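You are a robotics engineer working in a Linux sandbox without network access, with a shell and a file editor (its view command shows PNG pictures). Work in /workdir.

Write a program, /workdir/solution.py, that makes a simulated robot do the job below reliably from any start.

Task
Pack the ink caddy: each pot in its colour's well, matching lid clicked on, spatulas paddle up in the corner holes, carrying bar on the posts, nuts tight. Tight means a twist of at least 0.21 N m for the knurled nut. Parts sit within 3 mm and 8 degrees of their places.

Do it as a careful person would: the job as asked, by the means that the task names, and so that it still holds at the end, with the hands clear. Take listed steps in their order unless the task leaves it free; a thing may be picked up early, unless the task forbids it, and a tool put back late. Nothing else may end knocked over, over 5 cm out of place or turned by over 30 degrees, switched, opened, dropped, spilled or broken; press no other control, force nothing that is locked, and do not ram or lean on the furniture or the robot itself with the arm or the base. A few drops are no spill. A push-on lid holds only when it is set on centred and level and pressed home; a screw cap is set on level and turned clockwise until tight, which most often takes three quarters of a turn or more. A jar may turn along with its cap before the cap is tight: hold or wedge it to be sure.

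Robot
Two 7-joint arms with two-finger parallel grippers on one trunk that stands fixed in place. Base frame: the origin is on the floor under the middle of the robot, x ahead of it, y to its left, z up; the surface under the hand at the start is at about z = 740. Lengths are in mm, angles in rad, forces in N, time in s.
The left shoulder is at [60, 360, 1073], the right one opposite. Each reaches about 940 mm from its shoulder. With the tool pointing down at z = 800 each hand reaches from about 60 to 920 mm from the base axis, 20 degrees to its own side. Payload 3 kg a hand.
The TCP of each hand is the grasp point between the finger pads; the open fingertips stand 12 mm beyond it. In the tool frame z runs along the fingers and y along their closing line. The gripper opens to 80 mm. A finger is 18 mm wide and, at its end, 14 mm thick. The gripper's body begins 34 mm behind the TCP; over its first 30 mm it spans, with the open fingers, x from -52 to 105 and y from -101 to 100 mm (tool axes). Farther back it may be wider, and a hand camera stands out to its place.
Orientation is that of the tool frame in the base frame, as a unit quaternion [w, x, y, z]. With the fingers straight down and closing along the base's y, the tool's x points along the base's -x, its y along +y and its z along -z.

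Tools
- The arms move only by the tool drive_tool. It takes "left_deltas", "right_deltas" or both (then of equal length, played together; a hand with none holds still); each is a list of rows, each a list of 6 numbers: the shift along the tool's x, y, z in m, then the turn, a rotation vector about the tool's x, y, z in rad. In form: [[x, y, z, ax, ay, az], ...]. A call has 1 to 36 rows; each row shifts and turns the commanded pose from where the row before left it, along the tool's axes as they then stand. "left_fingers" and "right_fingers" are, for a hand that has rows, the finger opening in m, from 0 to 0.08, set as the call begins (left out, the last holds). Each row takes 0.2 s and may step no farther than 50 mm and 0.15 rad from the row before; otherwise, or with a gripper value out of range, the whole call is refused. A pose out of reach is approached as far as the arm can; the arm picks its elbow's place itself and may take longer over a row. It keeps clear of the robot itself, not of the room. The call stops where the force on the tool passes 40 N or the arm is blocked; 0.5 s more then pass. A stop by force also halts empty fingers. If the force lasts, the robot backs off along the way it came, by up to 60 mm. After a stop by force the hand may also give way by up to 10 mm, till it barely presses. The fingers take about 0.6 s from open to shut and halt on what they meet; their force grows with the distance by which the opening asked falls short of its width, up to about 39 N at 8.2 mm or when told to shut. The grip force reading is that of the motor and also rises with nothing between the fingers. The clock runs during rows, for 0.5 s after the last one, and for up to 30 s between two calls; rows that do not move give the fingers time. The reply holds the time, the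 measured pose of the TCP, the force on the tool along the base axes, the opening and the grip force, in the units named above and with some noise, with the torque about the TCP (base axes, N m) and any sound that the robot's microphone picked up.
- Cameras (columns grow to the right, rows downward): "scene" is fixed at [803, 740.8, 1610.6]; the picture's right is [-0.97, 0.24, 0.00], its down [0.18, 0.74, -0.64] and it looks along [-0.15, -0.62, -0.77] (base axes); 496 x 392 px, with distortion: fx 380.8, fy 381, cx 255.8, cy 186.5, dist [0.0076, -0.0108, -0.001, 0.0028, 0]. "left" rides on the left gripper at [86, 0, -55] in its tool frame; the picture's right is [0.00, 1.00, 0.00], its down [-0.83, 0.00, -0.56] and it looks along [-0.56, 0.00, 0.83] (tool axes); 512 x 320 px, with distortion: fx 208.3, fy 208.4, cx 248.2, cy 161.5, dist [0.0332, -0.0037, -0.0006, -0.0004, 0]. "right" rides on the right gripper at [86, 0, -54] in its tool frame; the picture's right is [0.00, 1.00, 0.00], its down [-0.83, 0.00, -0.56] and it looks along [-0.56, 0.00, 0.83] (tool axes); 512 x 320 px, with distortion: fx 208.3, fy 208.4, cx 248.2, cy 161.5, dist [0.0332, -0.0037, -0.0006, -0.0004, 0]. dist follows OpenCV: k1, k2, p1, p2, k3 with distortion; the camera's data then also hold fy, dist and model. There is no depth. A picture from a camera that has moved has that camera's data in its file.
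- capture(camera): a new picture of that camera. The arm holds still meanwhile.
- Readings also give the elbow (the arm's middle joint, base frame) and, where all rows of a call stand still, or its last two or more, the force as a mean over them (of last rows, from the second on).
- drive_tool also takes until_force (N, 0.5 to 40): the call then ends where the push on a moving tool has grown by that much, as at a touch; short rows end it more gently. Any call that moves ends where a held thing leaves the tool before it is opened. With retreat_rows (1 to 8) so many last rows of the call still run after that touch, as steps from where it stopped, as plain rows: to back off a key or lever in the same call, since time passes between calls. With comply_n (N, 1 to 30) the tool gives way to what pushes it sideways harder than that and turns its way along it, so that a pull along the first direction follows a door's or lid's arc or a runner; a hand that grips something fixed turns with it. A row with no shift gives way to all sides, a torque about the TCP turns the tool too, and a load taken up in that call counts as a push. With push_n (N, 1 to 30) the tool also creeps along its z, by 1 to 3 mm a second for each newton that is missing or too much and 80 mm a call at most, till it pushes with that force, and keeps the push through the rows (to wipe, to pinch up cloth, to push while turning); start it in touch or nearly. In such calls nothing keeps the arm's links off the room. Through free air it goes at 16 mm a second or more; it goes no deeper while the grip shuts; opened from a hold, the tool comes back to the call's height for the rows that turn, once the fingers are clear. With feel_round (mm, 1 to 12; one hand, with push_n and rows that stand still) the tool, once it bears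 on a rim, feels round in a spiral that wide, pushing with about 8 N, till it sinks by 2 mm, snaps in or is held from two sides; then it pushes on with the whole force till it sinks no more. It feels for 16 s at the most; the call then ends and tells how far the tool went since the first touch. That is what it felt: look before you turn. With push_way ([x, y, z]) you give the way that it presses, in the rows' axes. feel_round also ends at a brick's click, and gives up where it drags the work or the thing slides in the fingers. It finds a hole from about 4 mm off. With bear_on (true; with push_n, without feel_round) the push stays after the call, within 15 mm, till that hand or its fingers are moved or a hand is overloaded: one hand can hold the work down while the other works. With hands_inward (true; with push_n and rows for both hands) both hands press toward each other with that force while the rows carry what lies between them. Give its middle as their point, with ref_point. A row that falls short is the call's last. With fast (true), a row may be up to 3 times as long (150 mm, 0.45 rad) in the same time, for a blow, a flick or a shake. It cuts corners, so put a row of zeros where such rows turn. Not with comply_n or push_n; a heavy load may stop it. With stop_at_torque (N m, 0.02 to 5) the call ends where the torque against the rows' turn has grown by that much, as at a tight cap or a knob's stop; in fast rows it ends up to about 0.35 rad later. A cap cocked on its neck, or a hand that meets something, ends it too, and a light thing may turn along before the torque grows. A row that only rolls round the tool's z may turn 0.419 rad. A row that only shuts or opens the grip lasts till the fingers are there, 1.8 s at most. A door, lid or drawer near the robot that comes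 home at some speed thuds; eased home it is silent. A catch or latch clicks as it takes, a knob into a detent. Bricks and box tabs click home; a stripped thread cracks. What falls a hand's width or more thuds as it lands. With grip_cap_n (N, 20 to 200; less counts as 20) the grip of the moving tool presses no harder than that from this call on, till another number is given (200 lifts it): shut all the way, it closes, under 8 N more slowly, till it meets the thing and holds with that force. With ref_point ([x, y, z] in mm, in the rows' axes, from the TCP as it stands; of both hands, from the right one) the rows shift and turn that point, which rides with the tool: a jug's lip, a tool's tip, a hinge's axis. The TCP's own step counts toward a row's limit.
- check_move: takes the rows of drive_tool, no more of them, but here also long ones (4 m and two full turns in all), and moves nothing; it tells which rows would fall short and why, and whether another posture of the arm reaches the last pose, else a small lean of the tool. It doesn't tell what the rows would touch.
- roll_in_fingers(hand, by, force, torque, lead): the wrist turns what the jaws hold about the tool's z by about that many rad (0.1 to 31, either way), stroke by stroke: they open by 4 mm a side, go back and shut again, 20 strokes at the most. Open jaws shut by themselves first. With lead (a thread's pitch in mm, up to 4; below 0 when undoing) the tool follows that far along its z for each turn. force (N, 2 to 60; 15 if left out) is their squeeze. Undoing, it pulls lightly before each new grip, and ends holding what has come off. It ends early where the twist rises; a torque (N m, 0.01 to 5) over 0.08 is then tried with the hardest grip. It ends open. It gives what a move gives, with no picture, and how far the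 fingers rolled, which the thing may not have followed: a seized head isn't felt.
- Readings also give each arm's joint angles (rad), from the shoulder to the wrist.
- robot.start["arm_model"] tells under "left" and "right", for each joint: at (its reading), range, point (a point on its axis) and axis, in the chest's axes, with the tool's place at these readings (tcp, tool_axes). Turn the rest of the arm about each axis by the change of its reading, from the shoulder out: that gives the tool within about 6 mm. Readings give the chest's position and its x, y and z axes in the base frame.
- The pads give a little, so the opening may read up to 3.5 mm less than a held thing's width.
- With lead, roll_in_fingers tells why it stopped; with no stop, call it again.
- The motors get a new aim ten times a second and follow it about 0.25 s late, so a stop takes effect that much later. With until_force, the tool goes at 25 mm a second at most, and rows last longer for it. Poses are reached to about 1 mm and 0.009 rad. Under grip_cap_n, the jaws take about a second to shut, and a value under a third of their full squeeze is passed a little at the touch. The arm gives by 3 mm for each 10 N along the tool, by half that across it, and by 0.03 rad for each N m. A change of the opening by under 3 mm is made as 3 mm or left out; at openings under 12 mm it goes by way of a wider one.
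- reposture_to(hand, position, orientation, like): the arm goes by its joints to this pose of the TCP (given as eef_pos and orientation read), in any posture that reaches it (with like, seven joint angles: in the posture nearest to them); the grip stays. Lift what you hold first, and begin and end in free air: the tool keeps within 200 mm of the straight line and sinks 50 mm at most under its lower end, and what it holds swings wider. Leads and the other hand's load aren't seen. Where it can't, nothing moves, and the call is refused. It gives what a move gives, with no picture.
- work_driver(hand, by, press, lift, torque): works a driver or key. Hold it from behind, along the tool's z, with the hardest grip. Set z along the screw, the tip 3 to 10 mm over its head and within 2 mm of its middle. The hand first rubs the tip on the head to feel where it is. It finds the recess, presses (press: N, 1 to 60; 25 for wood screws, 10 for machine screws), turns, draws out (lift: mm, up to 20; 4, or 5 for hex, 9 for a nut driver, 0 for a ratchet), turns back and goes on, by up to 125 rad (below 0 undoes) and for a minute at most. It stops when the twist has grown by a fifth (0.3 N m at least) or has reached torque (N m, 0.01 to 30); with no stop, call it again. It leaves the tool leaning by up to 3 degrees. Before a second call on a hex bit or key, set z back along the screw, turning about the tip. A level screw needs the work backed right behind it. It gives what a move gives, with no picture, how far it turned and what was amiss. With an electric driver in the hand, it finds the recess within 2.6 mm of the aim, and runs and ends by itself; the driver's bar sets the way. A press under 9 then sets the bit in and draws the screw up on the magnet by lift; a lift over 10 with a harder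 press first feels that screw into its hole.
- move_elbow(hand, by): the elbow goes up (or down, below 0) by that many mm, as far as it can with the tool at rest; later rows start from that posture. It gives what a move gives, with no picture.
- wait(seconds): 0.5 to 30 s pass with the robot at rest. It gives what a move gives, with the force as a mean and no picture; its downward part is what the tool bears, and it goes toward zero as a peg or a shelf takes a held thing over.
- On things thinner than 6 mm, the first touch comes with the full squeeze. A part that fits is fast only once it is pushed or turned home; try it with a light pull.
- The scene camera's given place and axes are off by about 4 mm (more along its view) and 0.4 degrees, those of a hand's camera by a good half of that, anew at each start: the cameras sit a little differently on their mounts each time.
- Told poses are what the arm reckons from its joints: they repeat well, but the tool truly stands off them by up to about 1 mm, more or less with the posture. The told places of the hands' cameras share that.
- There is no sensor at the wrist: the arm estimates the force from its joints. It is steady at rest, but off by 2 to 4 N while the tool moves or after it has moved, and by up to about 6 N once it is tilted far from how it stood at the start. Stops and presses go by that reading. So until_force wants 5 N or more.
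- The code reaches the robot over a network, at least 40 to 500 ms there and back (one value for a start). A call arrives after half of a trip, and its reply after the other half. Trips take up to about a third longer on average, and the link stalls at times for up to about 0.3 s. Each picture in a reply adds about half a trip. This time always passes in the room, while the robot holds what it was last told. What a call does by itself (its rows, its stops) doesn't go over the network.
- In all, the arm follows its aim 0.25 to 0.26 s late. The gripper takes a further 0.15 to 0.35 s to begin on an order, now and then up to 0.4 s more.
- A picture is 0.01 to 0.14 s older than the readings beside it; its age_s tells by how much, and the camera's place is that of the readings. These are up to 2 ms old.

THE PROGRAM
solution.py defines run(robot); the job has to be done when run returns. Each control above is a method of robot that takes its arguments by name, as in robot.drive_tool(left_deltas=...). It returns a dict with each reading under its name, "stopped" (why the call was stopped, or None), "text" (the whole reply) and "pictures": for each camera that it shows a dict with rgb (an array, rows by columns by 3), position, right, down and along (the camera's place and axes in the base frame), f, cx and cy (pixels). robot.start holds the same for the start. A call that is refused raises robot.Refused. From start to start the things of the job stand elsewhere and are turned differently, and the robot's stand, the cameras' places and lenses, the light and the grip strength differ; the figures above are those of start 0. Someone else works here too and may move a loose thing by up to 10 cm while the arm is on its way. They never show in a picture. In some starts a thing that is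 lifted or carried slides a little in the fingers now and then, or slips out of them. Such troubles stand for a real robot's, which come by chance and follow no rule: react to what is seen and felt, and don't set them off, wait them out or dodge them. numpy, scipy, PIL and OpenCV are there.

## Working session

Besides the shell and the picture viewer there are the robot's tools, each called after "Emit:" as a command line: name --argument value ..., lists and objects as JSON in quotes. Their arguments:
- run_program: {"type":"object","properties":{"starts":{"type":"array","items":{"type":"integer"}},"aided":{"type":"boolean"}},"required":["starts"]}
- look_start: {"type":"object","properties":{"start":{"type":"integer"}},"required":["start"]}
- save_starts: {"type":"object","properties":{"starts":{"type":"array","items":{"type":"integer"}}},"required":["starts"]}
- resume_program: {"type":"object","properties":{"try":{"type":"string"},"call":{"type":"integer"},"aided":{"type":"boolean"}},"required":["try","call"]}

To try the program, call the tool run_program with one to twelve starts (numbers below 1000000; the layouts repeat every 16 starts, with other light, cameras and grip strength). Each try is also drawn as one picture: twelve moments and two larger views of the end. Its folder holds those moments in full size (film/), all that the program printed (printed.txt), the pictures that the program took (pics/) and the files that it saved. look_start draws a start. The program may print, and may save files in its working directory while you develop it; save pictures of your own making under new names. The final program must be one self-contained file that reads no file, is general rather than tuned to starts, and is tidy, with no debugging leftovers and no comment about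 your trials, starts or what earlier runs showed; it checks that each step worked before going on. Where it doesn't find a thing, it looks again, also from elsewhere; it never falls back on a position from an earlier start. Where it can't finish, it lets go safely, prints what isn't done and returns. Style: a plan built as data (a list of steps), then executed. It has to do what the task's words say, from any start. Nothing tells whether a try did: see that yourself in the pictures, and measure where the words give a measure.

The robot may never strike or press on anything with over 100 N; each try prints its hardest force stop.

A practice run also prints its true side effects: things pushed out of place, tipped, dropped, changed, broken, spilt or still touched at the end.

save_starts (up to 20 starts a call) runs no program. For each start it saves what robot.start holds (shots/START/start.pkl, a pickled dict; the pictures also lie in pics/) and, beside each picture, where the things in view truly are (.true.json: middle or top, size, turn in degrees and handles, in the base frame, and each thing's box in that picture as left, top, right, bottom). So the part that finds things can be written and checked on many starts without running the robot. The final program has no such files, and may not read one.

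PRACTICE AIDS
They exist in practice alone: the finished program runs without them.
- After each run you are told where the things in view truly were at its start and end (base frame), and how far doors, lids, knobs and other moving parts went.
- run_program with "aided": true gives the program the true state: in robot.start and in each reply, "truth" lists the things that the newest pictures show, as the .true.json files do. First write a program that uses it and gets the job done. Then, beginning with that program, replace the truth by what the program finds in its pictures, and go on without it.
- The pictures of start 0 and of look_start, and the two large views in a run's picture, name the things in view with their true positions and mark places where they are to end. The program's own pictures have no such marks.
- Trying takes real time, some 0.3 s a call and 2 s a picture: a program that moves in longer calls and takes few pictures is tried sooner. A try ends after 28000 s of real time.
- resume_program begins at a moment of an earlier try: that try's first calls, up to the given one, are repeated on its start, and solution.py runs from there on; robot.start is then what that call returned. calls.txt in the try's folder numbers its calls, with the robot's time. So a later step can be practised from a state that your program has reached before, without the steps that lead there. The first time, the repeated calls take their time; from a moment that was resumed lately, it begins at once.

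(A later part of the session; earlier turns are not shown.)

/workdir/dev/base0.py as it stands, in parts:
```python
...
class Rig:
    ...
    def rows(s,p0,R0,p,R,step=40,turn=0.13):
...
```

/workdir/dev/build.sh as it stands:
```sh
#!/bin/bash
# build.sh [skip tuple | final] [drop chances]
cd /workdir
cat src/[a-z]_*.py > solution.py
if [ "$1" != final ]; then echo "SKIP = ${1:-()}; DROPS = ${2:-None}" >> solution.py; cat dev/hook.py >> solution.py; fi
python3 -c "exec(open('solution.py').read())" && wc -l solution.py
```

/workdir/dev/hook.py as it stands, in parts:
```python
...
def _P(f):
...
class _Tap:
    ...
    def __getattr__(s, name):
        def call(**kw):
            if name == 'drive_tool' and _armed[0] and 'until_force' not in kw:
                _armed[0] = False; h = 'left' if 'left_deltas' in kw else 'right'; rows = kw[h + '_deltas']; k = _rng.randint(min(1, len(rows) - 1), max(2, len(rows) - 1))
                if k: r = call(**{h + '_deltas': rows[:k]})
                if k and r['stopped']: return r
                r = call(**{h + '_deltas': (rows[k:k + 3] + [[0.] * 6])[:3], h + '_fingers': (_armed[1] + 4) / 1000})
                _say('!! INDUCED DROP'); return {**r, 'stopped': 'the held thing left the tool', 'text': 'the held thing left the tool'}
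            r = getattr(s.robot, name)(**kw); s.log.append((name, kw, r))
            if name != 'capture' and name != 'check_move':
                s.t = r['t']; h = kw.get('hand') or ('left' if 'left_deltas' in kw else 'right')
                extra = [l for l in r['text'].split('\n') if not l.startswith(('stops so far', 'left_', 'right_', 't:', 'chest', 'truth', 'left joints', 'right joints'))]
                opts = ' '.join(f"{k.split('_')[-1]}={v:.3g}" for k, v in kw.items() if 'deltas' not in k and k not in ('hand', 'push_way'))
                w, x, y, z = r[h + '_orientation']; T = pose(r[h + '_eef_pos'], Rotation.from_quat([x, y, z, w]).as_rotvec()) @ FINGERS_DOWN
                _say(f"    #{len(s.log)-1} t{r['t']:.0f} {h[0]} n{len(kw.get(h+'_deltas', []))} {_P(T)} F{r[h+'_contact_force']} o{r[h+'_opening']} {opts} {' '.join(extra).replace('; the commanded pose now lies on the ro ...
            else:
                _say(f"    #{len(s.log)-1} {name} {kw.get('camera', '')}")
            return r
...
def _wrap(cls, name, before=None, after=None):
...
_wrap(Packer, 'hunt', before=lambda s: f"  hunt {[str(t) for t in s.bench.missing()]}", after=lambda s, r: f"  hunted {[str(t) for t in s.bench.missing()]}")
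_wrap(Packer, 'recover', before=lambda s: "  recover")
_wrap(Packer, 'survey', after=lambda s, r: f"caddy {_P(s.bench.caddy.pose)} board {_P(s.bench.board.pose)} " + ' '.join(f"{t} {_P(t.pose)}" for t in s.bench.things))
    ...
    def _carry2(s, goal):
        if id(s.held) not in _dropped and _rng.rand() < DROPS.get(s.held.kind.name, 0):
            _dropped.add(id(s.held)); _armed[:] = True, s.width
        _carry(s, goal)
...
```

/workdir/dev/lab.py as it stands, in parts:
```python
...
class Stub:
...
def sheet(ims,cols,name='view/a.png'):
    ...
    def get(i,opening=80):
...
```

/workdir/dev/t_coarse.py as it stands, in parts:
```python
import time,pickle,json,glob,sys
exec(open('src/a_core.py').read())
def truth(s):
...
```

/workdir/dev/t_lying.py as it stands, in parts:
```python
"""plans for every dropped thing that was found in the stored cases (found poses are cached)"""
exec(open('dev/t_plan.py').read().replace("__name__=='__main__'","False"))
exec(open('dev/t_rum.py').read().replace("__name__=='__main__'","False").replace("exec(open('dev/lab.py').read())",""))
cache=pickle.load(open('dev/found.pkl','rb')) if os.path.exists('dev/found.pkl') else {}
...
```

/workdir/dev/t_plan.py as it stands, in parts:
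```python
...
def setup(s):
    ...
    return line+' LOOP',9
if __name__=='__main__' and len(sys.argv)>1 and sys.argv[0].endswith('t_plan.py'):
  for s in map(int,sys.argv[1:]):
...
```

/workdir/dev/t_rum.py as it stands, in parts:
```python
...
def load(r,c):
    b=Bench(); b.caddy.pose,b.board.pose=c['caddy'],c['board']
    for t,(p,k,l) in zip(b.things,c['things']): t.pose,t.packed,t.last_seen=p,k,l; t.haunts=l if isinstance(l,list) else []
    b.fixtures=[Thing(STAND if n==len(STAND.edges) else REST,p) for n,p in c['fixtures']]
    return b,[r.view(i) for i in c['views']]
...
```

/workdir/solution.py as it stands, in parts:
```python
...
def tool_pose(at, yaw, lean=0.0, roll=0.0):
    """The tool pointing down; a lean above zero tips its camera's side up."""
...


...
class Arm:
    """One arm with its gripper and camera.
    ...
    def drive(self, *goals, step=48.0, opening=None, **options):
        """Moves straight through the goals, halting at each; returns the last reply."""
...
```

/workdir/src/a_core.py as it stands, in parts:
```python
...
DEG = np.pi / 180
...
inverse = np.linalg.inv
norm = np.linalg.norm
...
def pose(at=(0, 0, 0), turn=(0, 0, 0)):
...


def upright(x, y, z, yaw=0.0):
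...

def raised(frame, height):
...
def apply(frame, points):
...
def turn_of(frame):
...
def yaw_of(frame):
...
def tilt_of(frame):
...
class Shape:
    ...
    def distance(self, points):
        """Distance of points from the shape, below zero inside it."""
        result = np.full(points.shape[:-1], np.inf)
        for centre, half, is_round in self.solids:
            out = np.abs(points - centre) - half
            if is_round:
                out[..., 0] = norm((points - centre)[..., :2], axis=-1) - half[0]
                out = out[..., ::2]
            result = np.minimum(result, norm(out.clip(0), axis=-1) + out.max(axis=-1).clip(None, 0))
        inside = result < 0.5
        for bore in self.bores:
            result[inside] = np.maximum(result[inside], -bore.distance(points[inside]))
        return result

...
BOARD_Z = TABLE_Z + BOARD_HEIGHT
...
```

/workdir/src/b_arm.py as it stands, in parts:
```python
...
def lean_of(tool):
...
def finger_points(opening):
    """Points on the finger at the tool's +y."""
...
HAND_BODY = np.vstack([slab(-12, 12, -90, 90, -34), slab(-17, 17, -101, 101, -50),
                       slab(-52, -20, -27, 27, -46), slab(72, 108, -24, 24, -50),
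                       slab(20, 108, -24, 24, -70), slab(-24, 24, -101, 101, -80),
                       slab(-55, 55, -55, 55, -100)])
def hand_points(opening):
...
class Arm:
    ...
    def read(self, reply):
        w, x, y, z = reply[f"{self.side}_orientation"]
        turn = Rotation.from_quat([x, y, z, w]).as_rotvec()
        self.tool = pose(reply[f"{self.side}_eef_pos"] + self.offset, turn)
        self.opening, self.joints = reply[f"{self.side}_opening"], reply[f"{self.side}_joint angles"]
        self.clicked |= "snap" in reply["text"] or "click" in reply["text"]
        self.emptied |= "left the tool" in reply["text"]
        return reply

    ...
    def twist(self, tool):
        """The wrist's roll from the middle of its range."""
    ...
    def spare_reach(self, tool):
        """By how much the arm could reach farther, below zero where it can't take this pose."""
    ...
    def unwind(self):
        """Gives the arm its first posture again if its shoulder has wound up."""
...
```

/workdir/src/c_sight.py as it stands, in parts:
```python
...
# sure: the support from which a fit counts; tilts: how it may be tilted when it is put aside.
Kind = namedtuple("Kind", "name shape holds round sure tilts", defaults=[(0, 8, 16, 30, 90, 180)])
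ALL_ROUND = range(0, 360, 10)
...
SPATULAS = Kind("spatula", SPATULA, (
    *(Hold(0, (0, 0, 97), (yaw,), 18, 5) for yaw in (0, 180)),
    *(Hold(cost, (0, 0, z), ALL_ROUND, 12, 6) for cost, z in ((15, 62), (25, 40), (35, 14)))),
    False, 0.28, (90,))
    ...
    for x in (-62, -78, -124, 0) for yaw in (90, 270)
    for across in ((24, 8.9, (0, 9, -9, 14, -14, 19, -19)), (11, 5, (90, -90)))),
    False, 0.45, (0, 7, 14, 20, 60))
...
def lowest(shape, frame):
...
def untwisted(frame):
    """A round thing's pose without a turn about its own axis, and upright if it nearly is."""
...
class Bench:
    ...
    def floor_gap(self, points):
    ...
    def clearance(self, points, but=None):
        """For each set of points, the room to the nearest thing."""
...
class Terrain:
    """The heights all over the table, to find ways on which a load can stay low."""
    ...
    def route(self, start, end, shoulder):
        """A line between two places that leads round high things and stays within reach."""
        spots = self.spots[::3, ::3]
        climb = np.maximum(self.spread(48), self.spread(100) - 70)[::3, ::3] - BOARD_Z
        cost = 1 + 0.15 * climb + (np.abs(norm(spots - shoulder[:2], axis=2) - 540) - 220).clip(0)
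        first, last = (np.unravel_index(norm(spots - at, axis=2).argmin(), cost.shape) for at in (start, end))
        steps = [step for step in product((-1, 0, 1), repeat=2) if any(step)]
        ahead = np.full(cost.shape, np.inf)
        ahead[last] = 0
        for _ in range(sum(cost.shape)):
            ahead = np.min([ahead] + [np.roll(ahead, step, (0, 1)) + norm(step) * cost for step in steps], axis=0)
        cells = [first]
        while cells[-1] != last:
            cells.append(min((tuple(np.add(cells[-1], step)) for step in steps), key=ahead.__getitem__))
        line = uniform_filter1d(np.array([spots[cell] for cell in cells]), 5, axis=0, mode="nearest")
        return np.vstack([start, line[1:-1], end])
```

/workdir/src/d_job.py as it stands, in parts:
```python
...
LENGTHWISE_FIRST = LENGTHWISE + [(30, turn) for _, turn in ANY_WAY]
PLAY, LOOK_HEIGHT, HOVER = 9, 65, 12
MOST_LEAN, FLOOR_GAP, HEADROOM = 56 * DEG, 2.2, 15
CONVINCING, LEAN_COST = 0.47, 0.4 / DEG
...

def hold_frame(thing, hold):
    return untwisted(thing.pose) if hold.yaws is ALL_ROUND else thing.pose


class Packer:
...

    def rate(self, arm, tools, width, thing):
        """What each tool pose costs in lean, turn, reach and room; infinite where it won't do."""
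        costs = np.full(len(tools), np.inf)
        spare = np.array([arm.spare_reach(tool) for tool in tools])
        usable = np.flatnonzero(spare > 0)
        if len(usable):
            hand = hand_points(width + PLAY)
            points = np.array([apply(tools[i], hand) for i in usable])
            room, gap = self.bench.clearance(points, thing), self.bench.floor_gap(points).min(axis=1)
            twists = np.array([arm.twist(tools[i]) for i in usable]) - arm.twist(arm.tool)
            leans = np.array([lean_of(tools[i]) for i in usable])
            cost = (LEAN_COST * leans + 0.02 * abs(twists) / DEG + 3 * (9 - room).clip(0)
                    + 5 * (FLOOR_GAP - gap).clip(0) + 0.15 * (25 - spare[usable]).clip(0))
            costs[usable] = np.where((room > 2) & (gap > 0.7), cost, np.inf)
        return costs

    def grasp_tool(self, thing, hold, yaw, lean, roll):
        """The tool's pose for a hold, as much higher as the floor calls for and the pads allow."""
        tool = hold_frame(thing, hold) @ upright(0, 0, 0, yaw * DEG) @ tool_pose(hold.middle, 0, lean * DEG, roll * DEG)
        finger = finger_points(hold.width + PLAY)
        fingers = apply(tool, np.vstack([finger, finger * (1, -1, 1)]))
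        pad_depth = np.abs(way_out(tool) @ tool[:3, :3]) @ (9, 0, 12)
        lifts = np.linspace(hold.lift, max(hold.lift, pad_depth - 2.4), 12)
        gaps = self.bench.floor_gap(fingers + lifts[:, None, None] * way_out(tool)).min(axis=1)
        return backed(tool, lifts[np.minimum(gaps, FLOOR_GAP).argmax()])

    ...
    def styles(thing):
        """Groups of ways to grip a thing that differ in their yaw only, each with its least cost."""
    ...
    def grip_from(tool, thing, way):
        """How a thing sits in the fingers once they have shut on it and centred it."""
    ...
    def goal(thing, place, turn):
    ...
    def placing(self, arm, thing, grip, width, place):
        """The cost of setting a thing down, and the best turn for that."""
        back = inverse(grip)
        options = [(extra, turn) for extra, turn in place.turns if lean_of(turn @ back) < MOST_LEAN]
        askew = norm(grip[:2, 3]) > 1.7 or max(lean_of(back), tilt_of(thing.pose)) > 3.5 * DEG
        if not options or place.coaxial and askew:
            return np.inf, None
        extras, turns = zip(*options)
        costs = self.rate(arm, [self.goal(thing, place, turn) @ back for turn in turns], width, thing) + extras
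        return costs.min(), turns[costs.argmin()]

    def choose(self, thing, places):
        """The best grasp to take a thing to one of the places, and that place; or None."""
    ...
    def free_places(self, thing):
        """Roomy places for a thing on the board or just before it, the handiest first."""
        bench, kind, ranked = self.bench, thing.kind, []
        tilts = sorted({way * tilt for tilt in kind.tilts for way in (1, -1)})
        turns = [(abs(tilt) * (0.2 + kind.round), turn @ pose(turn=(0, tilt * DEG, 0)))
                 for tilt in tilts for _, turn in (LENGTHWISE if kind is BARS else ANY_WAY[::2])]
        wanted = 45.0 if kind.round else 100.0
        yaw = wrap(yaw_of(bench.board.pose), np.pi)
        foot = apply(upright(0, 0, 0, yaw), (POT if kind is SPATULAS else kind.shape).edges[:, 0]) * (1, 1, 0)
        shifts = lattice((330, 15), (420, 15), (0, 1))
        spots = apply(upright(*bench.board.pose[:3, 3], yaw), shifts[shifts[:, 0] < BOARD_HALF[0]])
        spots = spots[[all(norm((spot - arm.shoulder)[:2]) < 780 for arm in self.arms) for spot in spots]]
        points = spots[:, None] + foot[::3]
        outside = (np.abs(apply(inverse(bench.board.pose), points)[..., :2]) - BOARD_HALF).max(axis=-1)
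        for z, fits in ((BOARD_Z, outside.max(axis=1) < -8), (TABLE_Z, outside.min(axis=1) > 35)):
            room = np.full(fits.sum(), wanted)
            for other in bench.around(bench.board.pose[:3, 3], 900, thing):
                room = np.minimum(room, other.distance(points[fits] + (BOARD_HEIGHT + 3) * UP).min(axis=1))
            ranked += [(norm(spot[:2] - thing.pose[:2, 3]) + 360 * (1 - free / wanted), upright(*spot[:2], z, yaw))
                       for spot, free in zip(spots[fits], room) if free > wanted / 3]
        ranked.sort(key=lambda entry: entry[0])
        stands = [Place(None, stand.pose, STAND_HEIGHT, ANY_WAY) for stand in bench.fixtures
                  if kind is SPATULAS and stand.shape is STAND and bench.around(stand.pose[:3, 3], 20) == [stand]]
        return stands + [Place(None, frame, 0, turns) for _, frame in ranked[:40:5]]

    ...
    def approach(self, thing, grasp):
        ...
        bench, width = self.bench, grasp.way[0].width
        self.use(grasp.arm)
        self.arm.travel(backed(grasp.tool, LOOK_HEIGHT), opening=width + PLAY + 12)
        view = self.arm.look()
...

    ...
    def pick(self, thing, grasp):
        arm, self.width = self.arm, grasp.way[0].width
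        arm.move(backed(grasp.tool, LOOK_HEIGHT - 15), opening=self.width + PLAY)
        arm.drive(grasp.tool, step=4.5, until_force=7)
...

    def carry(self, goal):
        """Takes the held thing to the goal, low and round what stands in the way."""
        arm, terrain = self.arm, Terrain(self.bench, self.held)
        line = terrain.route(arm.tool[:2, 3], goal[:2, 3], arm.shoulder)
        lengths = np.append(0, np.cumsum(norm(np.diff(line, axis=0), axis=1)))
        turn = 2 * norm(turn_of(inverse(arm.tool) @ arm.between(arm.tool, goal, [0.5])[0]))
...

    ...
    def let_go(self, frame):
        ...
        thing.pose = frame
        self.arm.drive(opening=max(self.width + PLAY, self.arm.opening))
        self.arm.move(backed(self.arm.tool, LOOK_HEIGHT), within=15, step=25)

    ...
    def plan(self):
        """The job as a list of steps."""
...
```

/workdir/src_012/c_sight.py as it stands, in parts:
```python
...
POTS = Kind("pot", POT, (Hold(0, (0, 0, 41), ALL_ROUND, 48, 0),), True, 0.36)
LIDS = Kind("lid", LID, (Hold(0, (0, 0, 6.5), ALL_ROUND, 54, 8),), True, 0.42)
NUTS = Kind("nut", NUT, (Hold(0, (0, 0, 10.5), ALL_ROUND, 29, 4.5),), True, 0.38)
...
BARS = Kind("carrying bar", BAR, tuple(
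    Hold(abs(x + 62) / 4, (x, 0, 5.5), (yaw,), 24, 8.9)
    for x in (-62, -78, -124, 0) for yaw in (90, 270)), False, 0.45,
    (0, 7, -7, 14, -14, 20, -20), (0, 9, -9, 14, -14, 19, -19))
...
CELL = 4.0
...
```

```bash
cd /workdir && python3 - <<'E'
def sub(f,a,b):
    s=open(f).read(); assert s.count(a)==1,(f,s.count(a),a); open(f,'w').write(s.replace(a,b))
sub('src/a_core.py','''            out = np.abs(points - centre) - half
            if is_round:
                out[..., 0] = norm((points - centre)[..., :2], axis=-1) - half[0]
                out = out[..., ::2]
            result = np.minimum(result, norm(out.clip(0), axis=-1) + out.max(axis=-1).clip(None, 0))
''','''            x, y, z = (np.abs(points[..., axis] - centre[axis]) for axis in range(3))
            sides = [np.hypot(x, y) - half[0]] if is_round else [x - half[0], y - half[1]]
            out = np.array(sides + [z - half[2]])
            result = np.minimum(result, norm(out.clip(0), axis=0) + out.max(axis=0).clip(None, 0))
''')
sub('dev/t_rum.py',"    for t,(p,k,l) in zip(","""    import re
    gone=re.findall(r'TROUBLE the (.*) is not found',open(f'runs/{r.run}/trace.txt').read())
    for name in gone[:len(b.things)-len(c['things'])]: b.things.remove([t for t in b.things if str(t)==name][-1])
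    for t,(p,k,l) in zip(""")
E
(timeout 570 python3 dev/t_lying.py 111:721:spat 112:588,619,685:spat 113:333:spat 114:380,575:spat > /tmp/a.txt 2>&1 &  timeout 570 python3 dev/t_lying.py 117:592,636:spat 118:374,340:spat 119:456:spat 120:364,395:spat > /tmp/b.txt 2>&1; wait); cat /tmp/a.txt /tmp/b.txt
```

```text
Traceback (most recent call last):
  File "/workdir/dev/t_lying.py", line 9, in <module>
    b,views=load(r,c); t=[t for t in b.missing() if what in str(t) and t.last_seen is not None][-1]
                                                                       ^^^^^^^^^^^
AttributeError: 'Thing' object has no attribute 'last_seen'
117 592 [569 -172 757.2 t90] spas r61(62(-40, 0) y110 l50 z769>y-8 l40 z820) 2s
117 636 [573 407 755.1 t86] spas l57(62(-36, 0) y-90 l50 z769>y-90 l36 z821) 1s
118 340 [679 -248 752.3 t1] spas r4(97(0, 0) y96 l1 z854>y-180 l0 z860) 0s
118 374 [577 -228 757.2 t71] spas r48(62(-52, 0) y85 l26 z783>y70 l52 z822) 2s
119 456 [584 332 758.5 t92] spas l62(62(-40, 0) y-79 l52 z768>y16 l40 z820) 2s
120 364 [750 231 759.8 t88] spas NONE 3s
120 395 [581 330 759.9 t92] spas l104(14(-44, 0) y-76 l48 z772>y-61 l46 z758) via[388. 381. 746.]t90 l38(97(-48, 0) y-60 l42 z757>y-0 l48 z855) 6s
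```

```bash
cd /workdir && grep -n "is not found" runs/012_start111/trace.txt runs/012_start112/trace.txt; python3 - <<'E'
import pickle
for r in('111','112'):
    print([(c['call'],len(c['things'])) for c in pickle.load(open(f'runs/012_start{r}/cases.pkl','rb'))])
E
(timeout 570 python3 dev/t_lying.py 112:588,619,685:spat > /tmp/a.txt 2>&1 &  timeout 570 python3 dev/t_lying.py 113:333:spat 114:380,575:spat 114:607:bar 114:274:black 117:224:red 112:399:black 111:368:black > /tmp/b.txt 2>&1; wait); cat /tmp/a.txt /tmp/b.txt
```

```text
runs/012_start111/trace.txt:838:!! TROUBLE the black lid is not found
[(57, 19), (72, 19), (123, 19), (159, 19), (183, 19), (234, 19), (285, 19), (326, 19), (368, 19), (380, 19), (392, 19), (404, 19), (411, 19), (417, 19), (423, 19), (430, 19), (436, 19), (443, 19), (450, 19), (456, 19), (462, 19), (469, 19), (475, 19), (481, 19), (554, 17), (566, 17), (578, 17), (590, 17), (602, 17), (614, 17), (626, 17), (638, 17), (651, 17), (664, 17), (677, 17), (689, 17), (721, 17), (753, 17)]
[(59, 19), (124, 19), (175, 19), (242, 19), (299, 19), (341, 19), (399, 19), (588, 19), (619, 19), (651, 19), (685, 19), (717, 19), (754, 19)]
112 588 [668 -99 758.2 t91] spas r65(14(-96, 0) y102 l5 z767>y-20 l8 z767) via[ 567. -140.  758.]t90 r36(97(-52, 0) y-20 l38 z769>y0 l52 z855) 6s
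112 619 [754 -209 757.6 t91] spas r69(40(-48, 0) y108 l43 z769>y96 l48 z792) via[ 667. -291.  752.]t0 r11(97(8, 0) y110 l8 z854>y-180 l8 z860) 8s
112 685 [852 276 763.4 t95] spas NONE 2s
113 333 [735 -130 756.8 t72] spas NONE 2s
114 380 [680 -164 756.6 t70] spas r64(62(-48, 0) y79 l34 z783>y59 l48 z822) 1s
114 575 [780 352 759.4 t91] spas NONE 4s
114 607 [741 64 823.7 t90] carc NONE 2s
114 274 [716 -76 788.7 t178] blal NONE 2s
117 224 [656 146 789.7 t179] redl r248(6.5(-176, 0) y89 l3 z791>y120 l4 z754) via[401. 307. 753.]t180 r219(6.5(176, 0) y120 l4 z755>y120 l4 z755) via[401. 307. 753.]t180 r219(6.5(176, 0) y120 l4 z755>y120 l4 z755) via[401. 307. 753.]t180 r219(6.5(176, 0) y120 l4 z755>y120 l4 z755) via[401. 307. 753.]t180 r219(6.5(176, 0) y120 l4 z755>y120 l4 z755) via[401. 307. 753.]t180 LOOP 23s
112 399 [694 68 804.2 t113] blal r134(6.5(-92, 0) y-62 l29 z809>y-60 l2 z774) via[ 483. -110.  767.]t90 r42(6.5(-36, 0) y-60 l54 z775>y50 l36 z807) 7s
111 368 [614 -68 774.8 t0] blal NONE 1s
```

```bash
cd /workdir && cat >> dev/t_lying.py <<'E'
        if os.environ.get('WHY'):
            t.pose=untwisted(cache[key]) if t.kind.round else cache[key]; rows={}
            for bound,ways in p.styles(t):
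                hold=ways[0][0]
                for w in ways:
                    tool=p.grasp_tool(t,*w); pts=apply(tool,hand_points(hold.width+PLAY)); n_f=2*len(finger_points(hold.width+PLAY))
                    room=b.clearance(pts[None],t)[0]; gap=b.floor_gap(pts).min(); cr=t.distance(apply(tool,HAND_BODY)).min(); sp=max(a.spare_reach(tool) for a in p.arms)
                    sc=min(room-2,gap-.7,cr-4,sp); k=(hold.middle,hold.width)
                    if sc>rows.get(k,(-99,))[0]: rows[k]=(sc,f"way{w[1:]} lean{lean_of(tool)/DEG:.0f} room {room:.1f} (fingers {b.clearance(pts[None,:n_f],t)[0]:.1f}) gap {gap:.1f} self {cr:.1f} spare {sp:.0f}")
            for k,v in rows.items(): print('    ',k,v[1])
            print('     places',len(p.free_places(t)))
E
(WHY=1 timeout 570 python3 dev/t_lying.py 112:685:spat 120:364:spat 111:368:black > /tmp/a.txt 2>&1 &  WHY=1 timeout 570 python3 dev/t_lying.py 113:333:spat 114:575:spat 114:607:bar 114:274:black > /tmp/b.txt 2>&1; wait); cat /tmp/a.txt /tmp/b.txt
```

```text
112 685 [852 276 763.4 t95] spas NONE 2s
     ((0, 0, 97), 18) way(180, -136, 0) lean42 room -2.9 (fingers 10.0) gap -9.4 self 0.8 spare -9
     ((0, 0, 62), 12) way(350, -124, 0) lean31 room 1.4 (fingers 3.9) gap 1.4 self 27.9 spare -3
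     ((0, 0, 40), 12) way(350, -120, 0) lean27 room 0.5 (fingers 14.6) gap 1.6 self 29.7 spare 7
     ((0, 0, 14), 12) way(350, -120, 0) lean27 room 4.1 (fingers 4.1) gap 2.6 self 32.4 spare 27
     places 12
120 364 [750 231 759.8 t88] spas NONE 3s
     ((0, 0, 97), 18) way(180, -84, 0) lean6 room -0.7 (fingers -0.6) gap 2.5 self 36.5 spare 27
     ((0, 0, 62), 12) way(350, -96, 0) lean13 room 4.0 (fingers 4.0) gap 2.6 self 36.4 spare 41
     ((0, 0, 40), 12) way(350, -100, 0) lean16 room 4.5 (fingers 4.5) gap 2.6 self 36.6 spare 63
     ((0, 0, 14), 12) way(10, -88, 0) lean10 room -1.8 (fingers -1.8) gap 1.7 self 37.2 spare 106
     places 11
111 368 [614 -68 774.8 t0] blal NONE 1s
     ((0, 0, 6.5), 54) way(120, 0, 0) lean0 room 0.3 (fingers 1.4) gap 25.3 self 35.9 spare 168
     places 8
113 333 [735 -130 756.8 t72] spas NONE 3s
     ((0, 0, 62), 12) way(350, -100, 0) lean30 room 12.2 (fingers 12.2) gap 11.5 self 31.1 spare 114
     ((0, 0, 40), 12) way(0, -76, 0) lean4 room 11.6 (fingers 20.0) gap 10.7 self 28.7 spare 74
     ((0, 0, 14), 12) way(0, -72, 0) lean0 room 20.0 (fingers 20.0) gap 3.2 self 24.5 spare 76
     places 10
114 575 [780 352 759.4 t91] spas NONE 5s
     ((0, 0, 97), 18) way(180, -108, 0) lean24 room 20.0 (fingers 20.0) gap -4.9 self 26.2 spare -0
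     ((0, 0, 62), 12) way(0, -72, 0) lean19 room 11.7 (fingers 20.0) gap 2.7 self 34.9 spare 11
     ((0, 0, 40), 12) way(0, -76, 0) lean15 room 20.0 (fingers 20.0) gap 2.7 self 34.1 spare 30
     ((0, 0, 14), 12) way(0, -76, 0) lean15 room 20.0 (fingers 20.0) gap 2.7 self 33.6 spare 43
     places 12
114 607 [741 64 823.7 t90] carc NONE 3s
     ((-62, 0, 5.5), 11) way(270, 0, -90) lean0 room 4.1 (fingers 4.1) gap 64.7 self 27.0 spare 85
     ((-78, 0, 5.5), 11) way(270, 0, -90) lean0 room 4.1 (fingers 4.1) gap 64.7 self 27.0 spare 91
     ((-124, 0, 5.5), 11) way(90, 0, 90) lean0 room -2.3 (fingers -2.3) gap 64.3 self 27.0 spare 60
     ((0, 0, 5.5), 11) way(270, 0, -90) lean0 room 9.6 (fingers 9.6) gap 64.6 self 27.0 spare 62
     places 8
114 274 [716 -76 788.7 t178] blal NONE 2s
     ((0, 0, 6.5), 54) way(250, -168, 0) lean13 room 1.2 (fingers 1.5) gap 23.4 self 32.7 spare 15
     places 8
```

```bash
cd /workdir && python3 - <<'E'
def sub(f,a,b):
    s=open(f).read(); assert s.count(a)==1,(f,s.count(a),a); open(f,'w').write(s.replace(a,b))
def cut(f,a,b,new):
    s=open(f).read(); i=s.index(a); j=s.index(b,i) if b else len(s); open(f,'w').write(s[:i]+new+s[j:])
A,B,C,D=['src/'+x for x in('a_core.py','b_arm.py','c_sight.py','d_job.py')]
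sub(C,'(0, 8, 16, 30, 90, 180)','(0, 8, 16, 30, 90, 95, 180)')
sub(C,'(11, 5, (90, -90))','(11, 8, (90, -90))')
cut(D,'    def rate(','    def grasp_tool','''    def rate(self, arm, tools, width, thing, drop=0):
        """What each tool pose costs in lean, turn, reach and room; infinite where it won't do.

        drop says how far the thing may still be above the floor when the fingers touch that.
        """
        costs = np.full(len(tools), np.inf)
        spare = np.array([arm.spare_reach(tool) for tool in tools])
        usable = np.flatnonzero(spare > 0)
        if len(usable):
            hand = hand_points(width + PLAY)
            points = np.array([apply(tools[i], hand) for i in usable])
            room = self.bench.clearance(points, thing)
            gap = (self.bench.floor_gap(points) + drop * (hand[:, 2] > 0)).min(axis=1)
            scrape = (FLOOR_GAP - self.bench.floor_gap(points).min(axis=1)).clip(0)
            twists = np.array([arm.twist(tools[i]) for i in usable]) - arm.twist(arm.tool)
            leans = np.array([lean_of(tools[i]) for i in usable])
            cost = (LEAN_COST * leans + 0.02 * abs(twists) / DEG + 0.15 * (25 - spare[usable]).clip(0)
                    + 3 * (9 - room).clip(0) + 60 * (2.2 - room).clip(0) + 5 * scrape)
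            costs[usable] = np.where((room > 0) & (gap > 0.7), cost, np.inf)
        return costs

''')
sub(D,'''        costs = self.rate(arm, [self.goal(thing, place, turn) @ back for turn in turns], width, thing) + extras
''','''        tools = [self.goal(thing, place, turn) @ back for turn in turns]
        costs = self.rate(arm, tools, width, thing, drop=0 if place.entry else 6) + extras
''')
sub(D,'''        turns = [(abs(tilt) * (0.2 + kind.round), turn @ pose(turn=(0, tilt * DEG, 0)))
''','''        side_up = inverse(untwisted(thing.pose)) @ thing.pose if kind is SPATULAS else np.eye(4)
        turns = [(abs(tilt) * (0.2 + kind.round), turn @ pose(turn=(0, tilt * DEG, 0)) @ side_up)
''')
E
(timeout 570 python3 dev/t_lying.py 112:588,619,685:spat 120:364,395:spat 111:368:black 117:224:red > /tmp/a.txt 2>&1 &  timeout 570 python3 dev/t_lying.py 113:333:spat 114:380,575:spat 114:607:bar 114:274:black  112:399:black > /tmp/b.txt 2>&1; wait); cat /tmp/a.txt /tmp/b.txt
```

```text
112 588 [668 -99 758.2 t91] spas r57(14(-92, 0) y102 l1 z766>y100 l2 z766) via[ 633. -218.  758.]t90 r44(97(-40, 0) y98 l50 z770>y0 l40 z855) 7s
112 619 [754 -209 757.6 t91] spas r36(62(92, 0) y-72 l1 z766>y-80 l2 z755) via[ 528. -323.  746.]t90 r85(62(-48, 0) y100 l42 z757>y86 l48 z820) 6s
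112 685 [852 276 763.4 t95] spas l118(14(-120, 0) y-39 l27 z773>y-37 l31 z757) via[366. 372. 746.]t90 l74(97(-52, 0) y-42 l38 z758>y-70 l52 z855) 3s
120 364 [750 231 759.8 t88] spas l81(62(-96, 0) y-60 l13 z772>y-60 l12 z756) via[388. 366. 746.]t90 l42(97(-44, 0) y-58 l46 z758>y-0 l44 z855) 4s
120 395 [581 330 759.9 t92] spas l42(62(-92, 0) y-72 l0 z767>y-60 l2 z754) via[388. 381. 746.]t90 l53(62(-48, 0) y-60 l42 z757>y7 l48 z820) 5s
111 368 [614 -68 774.8 t0] blal r149 1s
117 224 [656 146 789.7 t179] redl r253(6.5(-176, 0) y89 l3 z791>y120 l4 z754) via[401. 307. 753.]t180 r149(6.5(148, 0) y110 l32 z757>y160 l53 z768) via[395. 309. 768.]t95 l50(6.5(-44, 0) y-20 l51 z775>y-140 l44 z806) 10s
113 333 [735 -130 756.8 t72] spas r49(62(-96, 0) y94 l24 z782>y100 l6 z767) via[ 641. -218.  761.]t90 r51(62(-52, 0) y100 l38 z769>y92 l52 z820) 6s
114 380 [680 -164 756.6 t70] spas r64(62(-48, 0) y79 l34 z783>y59 l48 z822) 2s
114 575 [780 352 759.4 t91] spas l41(62(-92, 0) y-67 l1 z767>y-80 l2 z754) via[505. 328. 746.]t90 l81(62(-40, 0) y-80 l50 z757>y-82 l40 z820) 4s
114 607 [741 64 823.7 t90] carc l59(-62(0, -90) y-89 l0 z832>y-90 l30 z760) via[417. 180. 750.]t60 l0 3s
114 274 [716 -76 788.7 t178] blal r291(6.5(144, 0) y38 l37 z790>y60 l54 z767) via[505. -69. 767.]t90 l48(6.5(-36, 0) y-120 l54 z775>y-60 l36 z807) 8s
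112 399 [694 68 804.2 t113] blal r134(6.5(-92, 0) y-62 l29 z809>y-60 l2 z774) via[ 483. -110.  767.]t90 r42(6.5(-36, 0) y-60 l54 z775>y50 l36 z807) 10s
```

```bash
cd /workdir && python3 - <<'E'
import re
D='src/d_job.py'; s=open(D).read()
s=s.replace('hand_points(width + PLAY)','hand_points(loose(width))').replace('finger_points(hold.width + PLAY)','finger_points(loose(hold.width))')
s=s.replace('opening=width + PLAY + 12','opening=loose(width) + 12').replace('opening=self.width + PLAY','opening=loose(self.width)').replace('max(self.width + PLAY, self.arm.opening)','max(loose(self.width), self.arm.opening)')
s=s.replace('PLAY, LOOK_HEIGHT, HOVER = 9, 65, 12','LOOK_HEIGHT, HOVER = 65, 12')
s=s.replace('def hold_frame(','''def loose(width):
    """The opening with which the fingers pass a thing, a spatula's paddle included."""
    return max(width, 17) + 9


def hold_frame(''')
assert 'PLAY' not in s; open(D,'w').write(s)
E
sed -i 's/hold.width+PLAY/loose(hold.width)/g' dev/t_lying.py
cat > dev/t_route.py <<'E'
exec(open('dev/t_plan.py').read().replace("__name__=='__main__'","False"))
ims=[]
for s in map(int,sys.argv[1:]):
    p=setup(s); b=p.bench; lines=[]; t0=time.time()
    for step in p.plan():
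        t=step.thing
        for n in range(4):
            g,place=p.choose(t,[step.place] if step.place else []) or p.choose(t,p.free_places(t))
            a=p.arm=g.arm; a.tool=g.tool; p.held=t; p.width=g.way[0].width; p.grip=p.grip_from(g.tool,t,g.way)
            cost,turn=p.placing(a,t,p.grip,p.width,place); goal=p.goal(t,place,turn); path=[g.tool]
            a.move=lambda *x,**k: path.extend(x); a.follow=lambda x: path.extend(x)
            p.carry(raised(goal@inverse(p.grip),place.entry+HOVER)); a.tool=path[-1]
            steps=[inverse(x)@y for x,y in zip(path[1:-2],path[2:-1])]
            assert max(norm(m[:3,3]) for m in steps)<50 and max(norm(turn_of(m)) for m in steps)<.15
            foot=np.array([lowest(t.shape,x@p.grip) for x in path])-BOARD_Z
            lines.append((t.kind,np.array([x[:2,3] for x in path]),foot,min(a.spare_reach(x) for x in path)))
            if t.kind in(SPATULAS,NUTS,BARS) or t.colour=='red': print(str(t)[:9],np.round(foot).astype(int),round(lines[-1][3]))
            t.pose=goal if tilt_of(goal)<.1 else upright(*place.frame[:3,3],yaw_of(goal))
            if place is step.place or not step.place: break
    T_=Terrain(b,None); im=cv2.resize(((T_.heights-740)*1.6+40).clip(0,255).astype(np.uint8),None,fx=3,fy=3,interpolation=0); im=cv2.cvtColor(im,8)
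    for k,xy,foot,sp in lines:
        px=((xy-T_.spots[0,0])/CELL*3).round().astype(np.int32); cv2.polylines(im,[px],False,{POTS:(0,0,255),LIDS:(0,255,0),SPATULAS:(255,200,0),NUTS:(0,255,255),BARS:(255,0,255)}[k],1,cv2.LINE_AA)
    ims.append(im[270:1000,170:620]); print(s,'min spare',min(l[3] for l in lines),time.time()-t0)
sheet(ims,len(ims))
E
timeout 500 python3 dev/t_route.py 0 3 | cut -c1-170
```

```text
carrying  [  8  53  83  82  82  81 106 107 107 107 106  76  63  63  63  62  32  25  25  15  15  15  15   0] 1
red pot [ 1 17 33 39 39 39 39 39 39 39 39 39 39 39 39 37] 39
red lid [ 0 28 28 28 28 26 26 25 15 15 15 15 15 15 15 15 15 15 15 15 15 15 15 15 15 15 15 15 15 15 15 15 15 15 40 59 60 64 65 69 69 69 69 69] 16
spatula [ 1 33 33 33 15 15 15 15 15 15 15 39 39 39 37] 87
spatula [ 1 33 33 33 15 15 15 15 15 15 39 39 39 39 37] 2
spatula [ 1 33 33 33 15 15 15 15 15 15 15 39 39 39 37] 160
spatula [ 1 33 33 33 15 15 15 15 15 15 15 39 39 39 37] 38
carrying  [-12  15  15  15  15  25  25  39  39  47  77 107 137 137 137 137 126 126] 83
nut [-12  15  15  16  16  16   0] 168
nut [-12  15  15  15  15  15  15  15  15  15  15  38  68  72  72  72  85 115 118 126 126 126] 99
nut [-12  15  15  15  41  71 100 130 134 134 134 126 126] 8
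0 min spare 1.456660216349519 28.774698495864868
carrying  [  8  23  23  23  23  23  23  23  23  23  23  23  23  33  63  63  63  63  63  71 101 131 131 131 131 131 131 131 101  71  41  15  15  15  15  15  15  15  15  15
red pot [ 1 15 39 39 47 47 47 47 39 37] 135
red lid [ 0 15 15 15 15 15 15 15 15 15 15 15 15 15 15 15 24 30 30 30 28 15 15 15 15 15 15 15 15 15 15 15 15 15 15 15 15 15 39 43 59 69 69 74 74 69] 71
spatula [ 1 33 33 33 15 15 15 15 15 15 15 39 39 39 37] 174
spatula [ 1 33 33 33 15 15 15 15 15 15 15 15 39 39 39 37] 66
spatula [ 1 33 33 33 15 15 15 15 15 15 15 39 39 39 37] 258
spatula [ 1 33 33 33 15 15 15 15 15 15 15 39 39 39 37] 123
carrying  [-12  15  15  15  15  17  33  33  33  33  47  77 107 137 137 137 137 126 126] 179
nut [-12  15  15  15  15  15  15  16  16  16  16  16   0] 129
nut [-12  15  15  42  72  72  72  72  42  42  72  72  72  72  72  69  85 115 118 126 126 126] 79
nut [-12  42  72  72  72  72  72  72  42  42  72  72  72  69  69  85 115 118 126 126 126] 44
3 min spare 9.363888506242574 37.843034982681274
```

View /workdir/view/a.png

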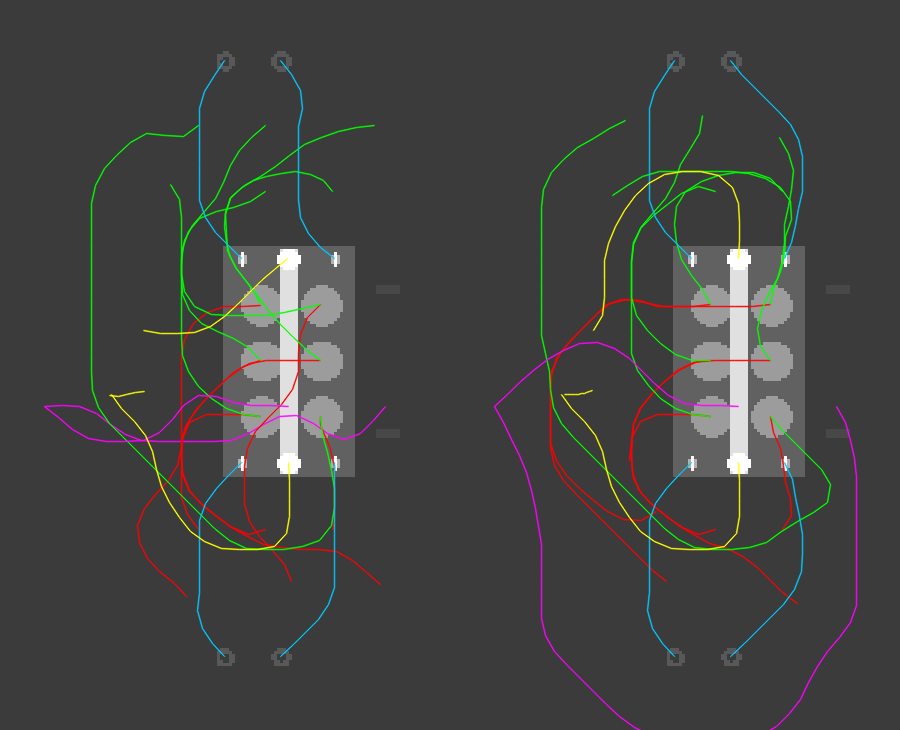

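```bash
cd /workdir && python3 - <<'E'
def sub(f,a,b):
    s=open(f).read(); assert s.count(a)==1,(f,s.count(a),a); open(f,'w').write(s.replace(a,b))
sub('src/d_job.py','''        line = terrain.route(arm.tool[:2, 3], goal[:2, 3], arm.shoulder)
''','''        line = np.array([arm.tool[:2, 3], goal[:2, 3]])
        if self.held.kind is not BARS:
            line = terrain.route(*line, arm.shoulder)
''')
sub('src/c_sight.py','cost = 1 + 0.15 * climb','cost = 1 + 0.1 * climb')
import pickle,numpy as np
for r in ('011_start102','011_start104','011_start100'):
    log=pickle.load(open(f'runs/{r}/log.pkl','rb')); n=0
    for i,l in enumerate(log):
        for h in('left','right'):
            j=l[2].get(h+'_joint angles')
            if j and abs(j[2])>1.3 and l[2][h+'_opening']>79 and n<3 and h+'_deltas' in l[1]: print(r,i,h,l[2][h+'_eef_pos'],j,l[2]['t']); n+=1
E
sed -n 1,6p runs/011_start104/calls.txt; wc -l runs/011_start104/calls.txt
```

```text
011_start102 103 left [620.9, 236.1, 991.9] [-1.777, -0.531, 1.894, 1.988, 0.478, 1.091, -1.108] 248.4
011_start102 105 left [621.7, 235.9, 991.5] [-1.742, -0.777, 1.71, 1.948, 0.874, 1.309, 0.386] 252.6
011_start102 107 left [622.2, 235.9, 991.5] [-1.941, -0.244, 2.143, 2.135, 0.201, 0.798, -2.66] 259.3
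011_start104 94 left [651.4, 379.8, 1011.9] [-1.292, 0.637, 1.419, 2.019, -0.782, 1.051, -2.374] 203.0
011_start104 100 left [651.7, 60.2, 1014.8] [-1.943, -0.635, 2.231, 1.567, 0.426, 1.257, -1.035] 212.0
011_start104 102 left [397.9, 559.5, 1048.5] [-2.587, 0.827, 2.164, 2.539, -0.693, 1.239, 0.559] 215.9
011_start100 388 left [751.2, 430.0, 1009.9] [2.122, -0.986, -1.796, 1.555, -1.044, 1.326, -2.351] 1267.6
011_start100 390 left [751.0, 430.0, 1012.5] [2.335, -0.852, -2.056, 1.381, -0.792, 1.438, -0.382] 1271.8
011_start100 392 left [559.3, 210.1, 1002.4] [2.047, -0.379, -1.688, 2.147, -0.387, 1.093, 0.543] 1274.2
1 8.7 s drive_tool
2 11.1 s drive_tool
3 11.1 s capture
4 14.3 s drive_tool
5 14.4 s capture
6 17.6 s drive_tool
236 runs/011_start104/calls.txt
```

```bash
cd /workdir && cat src/[a-z]_*.py > solution.py && cat >> solution.py <<'E'


def run(robot):
    import types
    start = dict(robot.start)
    start.update({'arm_model': {h: {'point': [[60, s * 360, 0]]} for h, s in (('left', 1), ('right', -1))},
                  'left_joint angles': [0.049, -0.141, 0.063, 2.381, 0.012, 0.902, 0.105]})
    def tell(name):
        def call(**kw):
            try:
                r = getattr(robot, name)(**kw)
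            except robot.Refused as e:
                print(name, 'refused', e); raise
            print(name, r['t'], r['left_eef_pos'], r['left_joint angles'], r['stopped'], r['text'].split('\n')[0][:150]); return r
        return call
    fake = types.SimpleNamespace(start=start, Refused=robot.Refused, drive_tool=tell('drive_tool'), reposture_to=tell('reposture_to'))
    arm = Arm(fake, 'left'); arm.read(robot.start)
    arm.unwind()
    arm.drive(tool_pose((700, 100, 950), 0))
E
python3 -c "exec(open('solution.py').read())"
```

```text
(no output)
```

Emit:
resume_program --try "011_start104" --call 102

```text
start 104: the program ran to its end; ended at 227 s after 5 calls; force stops 0; side effects: none; picture: runs/013_start104/film.png
truly, at the start (base frame, mm): red ink pot middle [771.0, 305.0, 777.0], turned 92.0 degrees; yellow ink pot middle [503.0, 210.0, 777.0], turned 6.0 degrees; blue ink pot middle [621.0, 370.0, 777.0], turned -90.0 degrees; green ink pot middle [518.0, 302.0, 777.0], turned -74.0 degrees; black ink pot middle [621.0, 285.0, 777.0], turned -90.0 degrees; pink ink pot middle [554.0, 374.0, 777.0], turned 83.0 degrees; pot spatula middle [566.0, 455.0, 810.0], turned -90.0 degrees; pot spatula middle [641.0, 455.0, 810.0], turned -90.0 degrees; pot spatula middle [566.0, -340.0, 810.0], turned -90.0 degrees; pot spatula middle [641.0, -340.0, 810.0], turned -90.0 degrees; carrying bar middle [783.0, 60.0, 765.0], turned -90.0 degrees; red lid middle [531.0, -253.0, 758.0], turned -90.0 degrees; yellow lid middle [711.0, -253.0, 758.0], turned -90.0 degrees; blue lid middle [531.0, -165.0, 758.0], turned -90.0 degrees; green lid middle [621.0, -165.0, 758.0], turned -90.0 degrees; black lid middle [621.0, -253.0, 758.0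], turned -90.0 degrees
truly, at the end (base frame, mm): red ink pot middle [771.0, 305.0, 777.0], turned 92.0 degrees; yellow ink pot middle [572.0, 144.0, 801.0], turned -9.0 degrees; blue ink pot middle [695.0, -13.0, 783.0], turned -111.0 degrees; green ink pot middle [518.0, 302.0, 777.0], turned -74.0 degrees; black ink pot middle [614.0, 61.0, 783.0], turned -110.0 degrees; pink ink pot middle [615.0, -13.0, 783.0], turned 33.0 degrees; pot spatula middle [566.0, 455.0, 810.0], turned -90.0 degrees; pot spatula middle [641.0, 455.0, 810.0], turned -90.0 degrees; pot spatula middle [566.0, -340.0, 810.0], turned -90.0 degrees; pot spatula middle [641.0, -340.0, 810.0], turned -90.0 degrees; carrying bar middle [326.0, 75.0, 745.0], turned -90.0 degrees; red lid middle [531.0, -253.0, 758.0], turned -90.0 degrees; yellow lid middle [711.0, -253.0, 758.0], turned -90.0 degrees; blue lid middle [531.0, -165.0, 758.0], turned -90.0 degrees; green lid middle [621.0, -165.0, 758.0], turned -90.0 degrees; black lid middle [621.0, -253.0, 758.0], turned -90.0 degrees
drive_tool 216.6 [398.5, 559.6, 1048.5] [-2.585, 0.826, 2.162, 2.539, -0.693, 1.239, 0.559] None t: 216.6
drive_tool 217.4 [398.5, 559.6, 1048.5] [-2.585, 0.826, 2.162, 2.539, -0.693, 1.239, 0.559] None t: 217.4
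drive_tool 219.6 [500.5, 339.7, 1119.6] [-2.086, 0.585, 2.281, 2.302, -0.456, 1.278, 0.431] None t: 219.6
reposture_to 224.5 [500.0, 340.0, 1120.1] [0.014, -0.363, 0.03, 2.327, 0.007, 1.175, 0.04] None t: 224.5
drive_tool 227.0 [698.7, 98.8, 949.7] [0.237, 0.559, 0.182, 1.602, -0.11, 0.991, 0.452] None t: 227.0
```

```bash
cd /workdir && python3 - <<'E'
def sub(f,a,b):
    s=open(f).read(); assert s.count(a)==1,(f,s.count(a),a); open(f,'w').write(s.replace(a,b))
H='dev/hook.py'
sub(H,"            if name == 'drive_tool' and _armed[0] and 'until_force' not in kw:\n                _armed[0] = False;","            if name == 'drive_tool' and _armed[0] and 'until_force' not in kw: _armed[0] -= 1; go = not _armed[0]\n            else: go = False\n            if go:\n                _armed[0] = 0;")
sub(H,"_armed[:] = True, s.width","_armed[:] = 1 + (_rng.rand() < .88), s.width")
sub(H,"if 'deltas' not in k and k not in ('hand', 'push_way'))","if 'deltas' not in k and k not in ('hand', 'push_way', 'position', 'orientation', 'like'))")
sub(H,"_wrap(Packer, 'recover',","_wrap(Bench, 'trace_caddy', after=lambda s, r, v: f'!! TRACED {r} {_P(s.caddy.pose)}')\n_wrap(Packer, 'recover',")
E
dev/build.sh "()" "{'pot':.2,'lid':.35,'spatula':.5,'carrying bar':.4,'nut':.6}" && timeout 500 python3 dev/smoke.py 012_start119 70 2500
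```

```text
1791 solution.py
real 94 cpu 95 troubles 8
9.5 y-179.9 t0.3] 0.89/t0 0.89/t0 0.89/t0 0.65/t9 0.68/t1 0.53/t81
  measure yellow lid [718.2 -298.7 751.6 y0.0 t0.0] d[ 0.8  5.6 -0. ] s0.08 n138
!! LOST yellow lid [717.4 -304.3 751.7 y0.0 t0.0]
  measure green lid [583.0 -196.6 751.8 y0.0 t0.0] d[ 3.6  4.3 -0. ] s0.10 n156
!! LOST green lid [579.4 -200.9 751.8 y0.0 t0.0]
  measure black lid [603.8 -283.0 751.5 y0.0 t0.0] d[ 1.3  0.6 -0.1] s0.74 n132
  measure spatula [564.6 -389.6 751.9 y-0.8 t0.0] d[-0.1  0.3  0. ] s0.69 n336
  measure spatula [639.8 -389.6 751.9 y0.8 t0.1] d[-0.2  0.2 -0.2] s0.66 n328
  rummage red lid #70 at [ 520.7 -276.9] mid [ 644.8 -401.1  801.6] t88 0.28 0.25 0.23 | other 0.25
  rummage yellow lid #70 at [ 520.7 -276.9] mid [ 644.8 -401.1  801.6] t88 0.30 0.30 0.26 | other 0.30
  rummage green lid #70 at [ 520.7 -276.9] mid [ 602.  -280.6  764.1] t6 -0.66 -0.68 -0.70 | other -0.86
  measure blue lid [485.0 -192.4 751.4 y0.0 t0.0] d[-2.9 -0.3 -0.1] s0.77 n138
  measure carrying bar [341.0 -180.9 739.5 y-179.6 t0.3] d[ 0.7  3.  -0. ] s0.09 n322
!! LOST carrying bar [340.3 -183.9 739.5 y-179.9 t0.3]
  rummage red lid #76 at [ 419.7 -228.8] mid [ 521.8 -278.6  754.4] t1 0.58 0.57 0.57 | other 0.30
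  pin_down
  pinned red lid None -0.20/t1 -0.20/t1 -0.19/t1 0.20/t92 0.21/t91 0.12/t96
  rummage yellow lid #76 at [ 419.7 -228.8] mid [ 541.2 -103.2  776.1] t91 0.23 0.20 0.19 | other 0.19
  rummage green lid #76 at [ 419.7 -228.8] mid [ 462.4 -329.8  772.1] t77 -0.64 -0.67 -0.73 | other -0.67
  rummage carrying bar #76 at [ 419.7 -228.8] mid [ 472.9 -232.6  776.3] t102 0.43 0.40 0.38 | other 0.40
  measure blue lid [485.0 -192.4 751.3 y0.0 t0.0] d[ 0.  -0.  -0.1] s0.78 n138
  measure spatula [564.5 -389.6 751.9 y-3.2 t0.0] d[-0.1  0.  -0. ] s0.62 n98
  measure spatula [639.8 -389.6 751.8 y0.3 t0.1] d[ 0.  -0.  -0.1] s0.67 n91
  rummage red lid #88 at [ 639.7 -229.3] mid [ 521.3 -277.7  755.6] t1 0.58 0.57 0.53 | other 0.53
  pin_down
  pinned red lid None -0.48/t2 -0.38/t2 0.02/t5
  rummage yellow lid #88 at [ 639.7 -229.3] mid [ 719.4 -305.6  755.6] t1 0.68 0.58 0.44 | other 0.44
  pin_down
  pinned yellow lid None 0.09/t1 -0.19/t2 0.11/t95 0.11/t99
  rummage green lid #88 at [ 639.7 -229.3] mid [ 580.7 -201.   755.4] t1 0.57 0.52 0.51 | other 0.31
  pin_down
  pinned green lid None -1.18/t3 -1.27/t3 -1.26/t9 -1.21/t85
  rummage carrying bar #88 at [ 639.7 -229.3] mid [ 638.7 -166.8  862.7] t93 0.47 0.47 0.34 | other 0.34
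  pin_down
  pinned carrying bar None 0.19/t95 0.24/t93 0.16/t40
```

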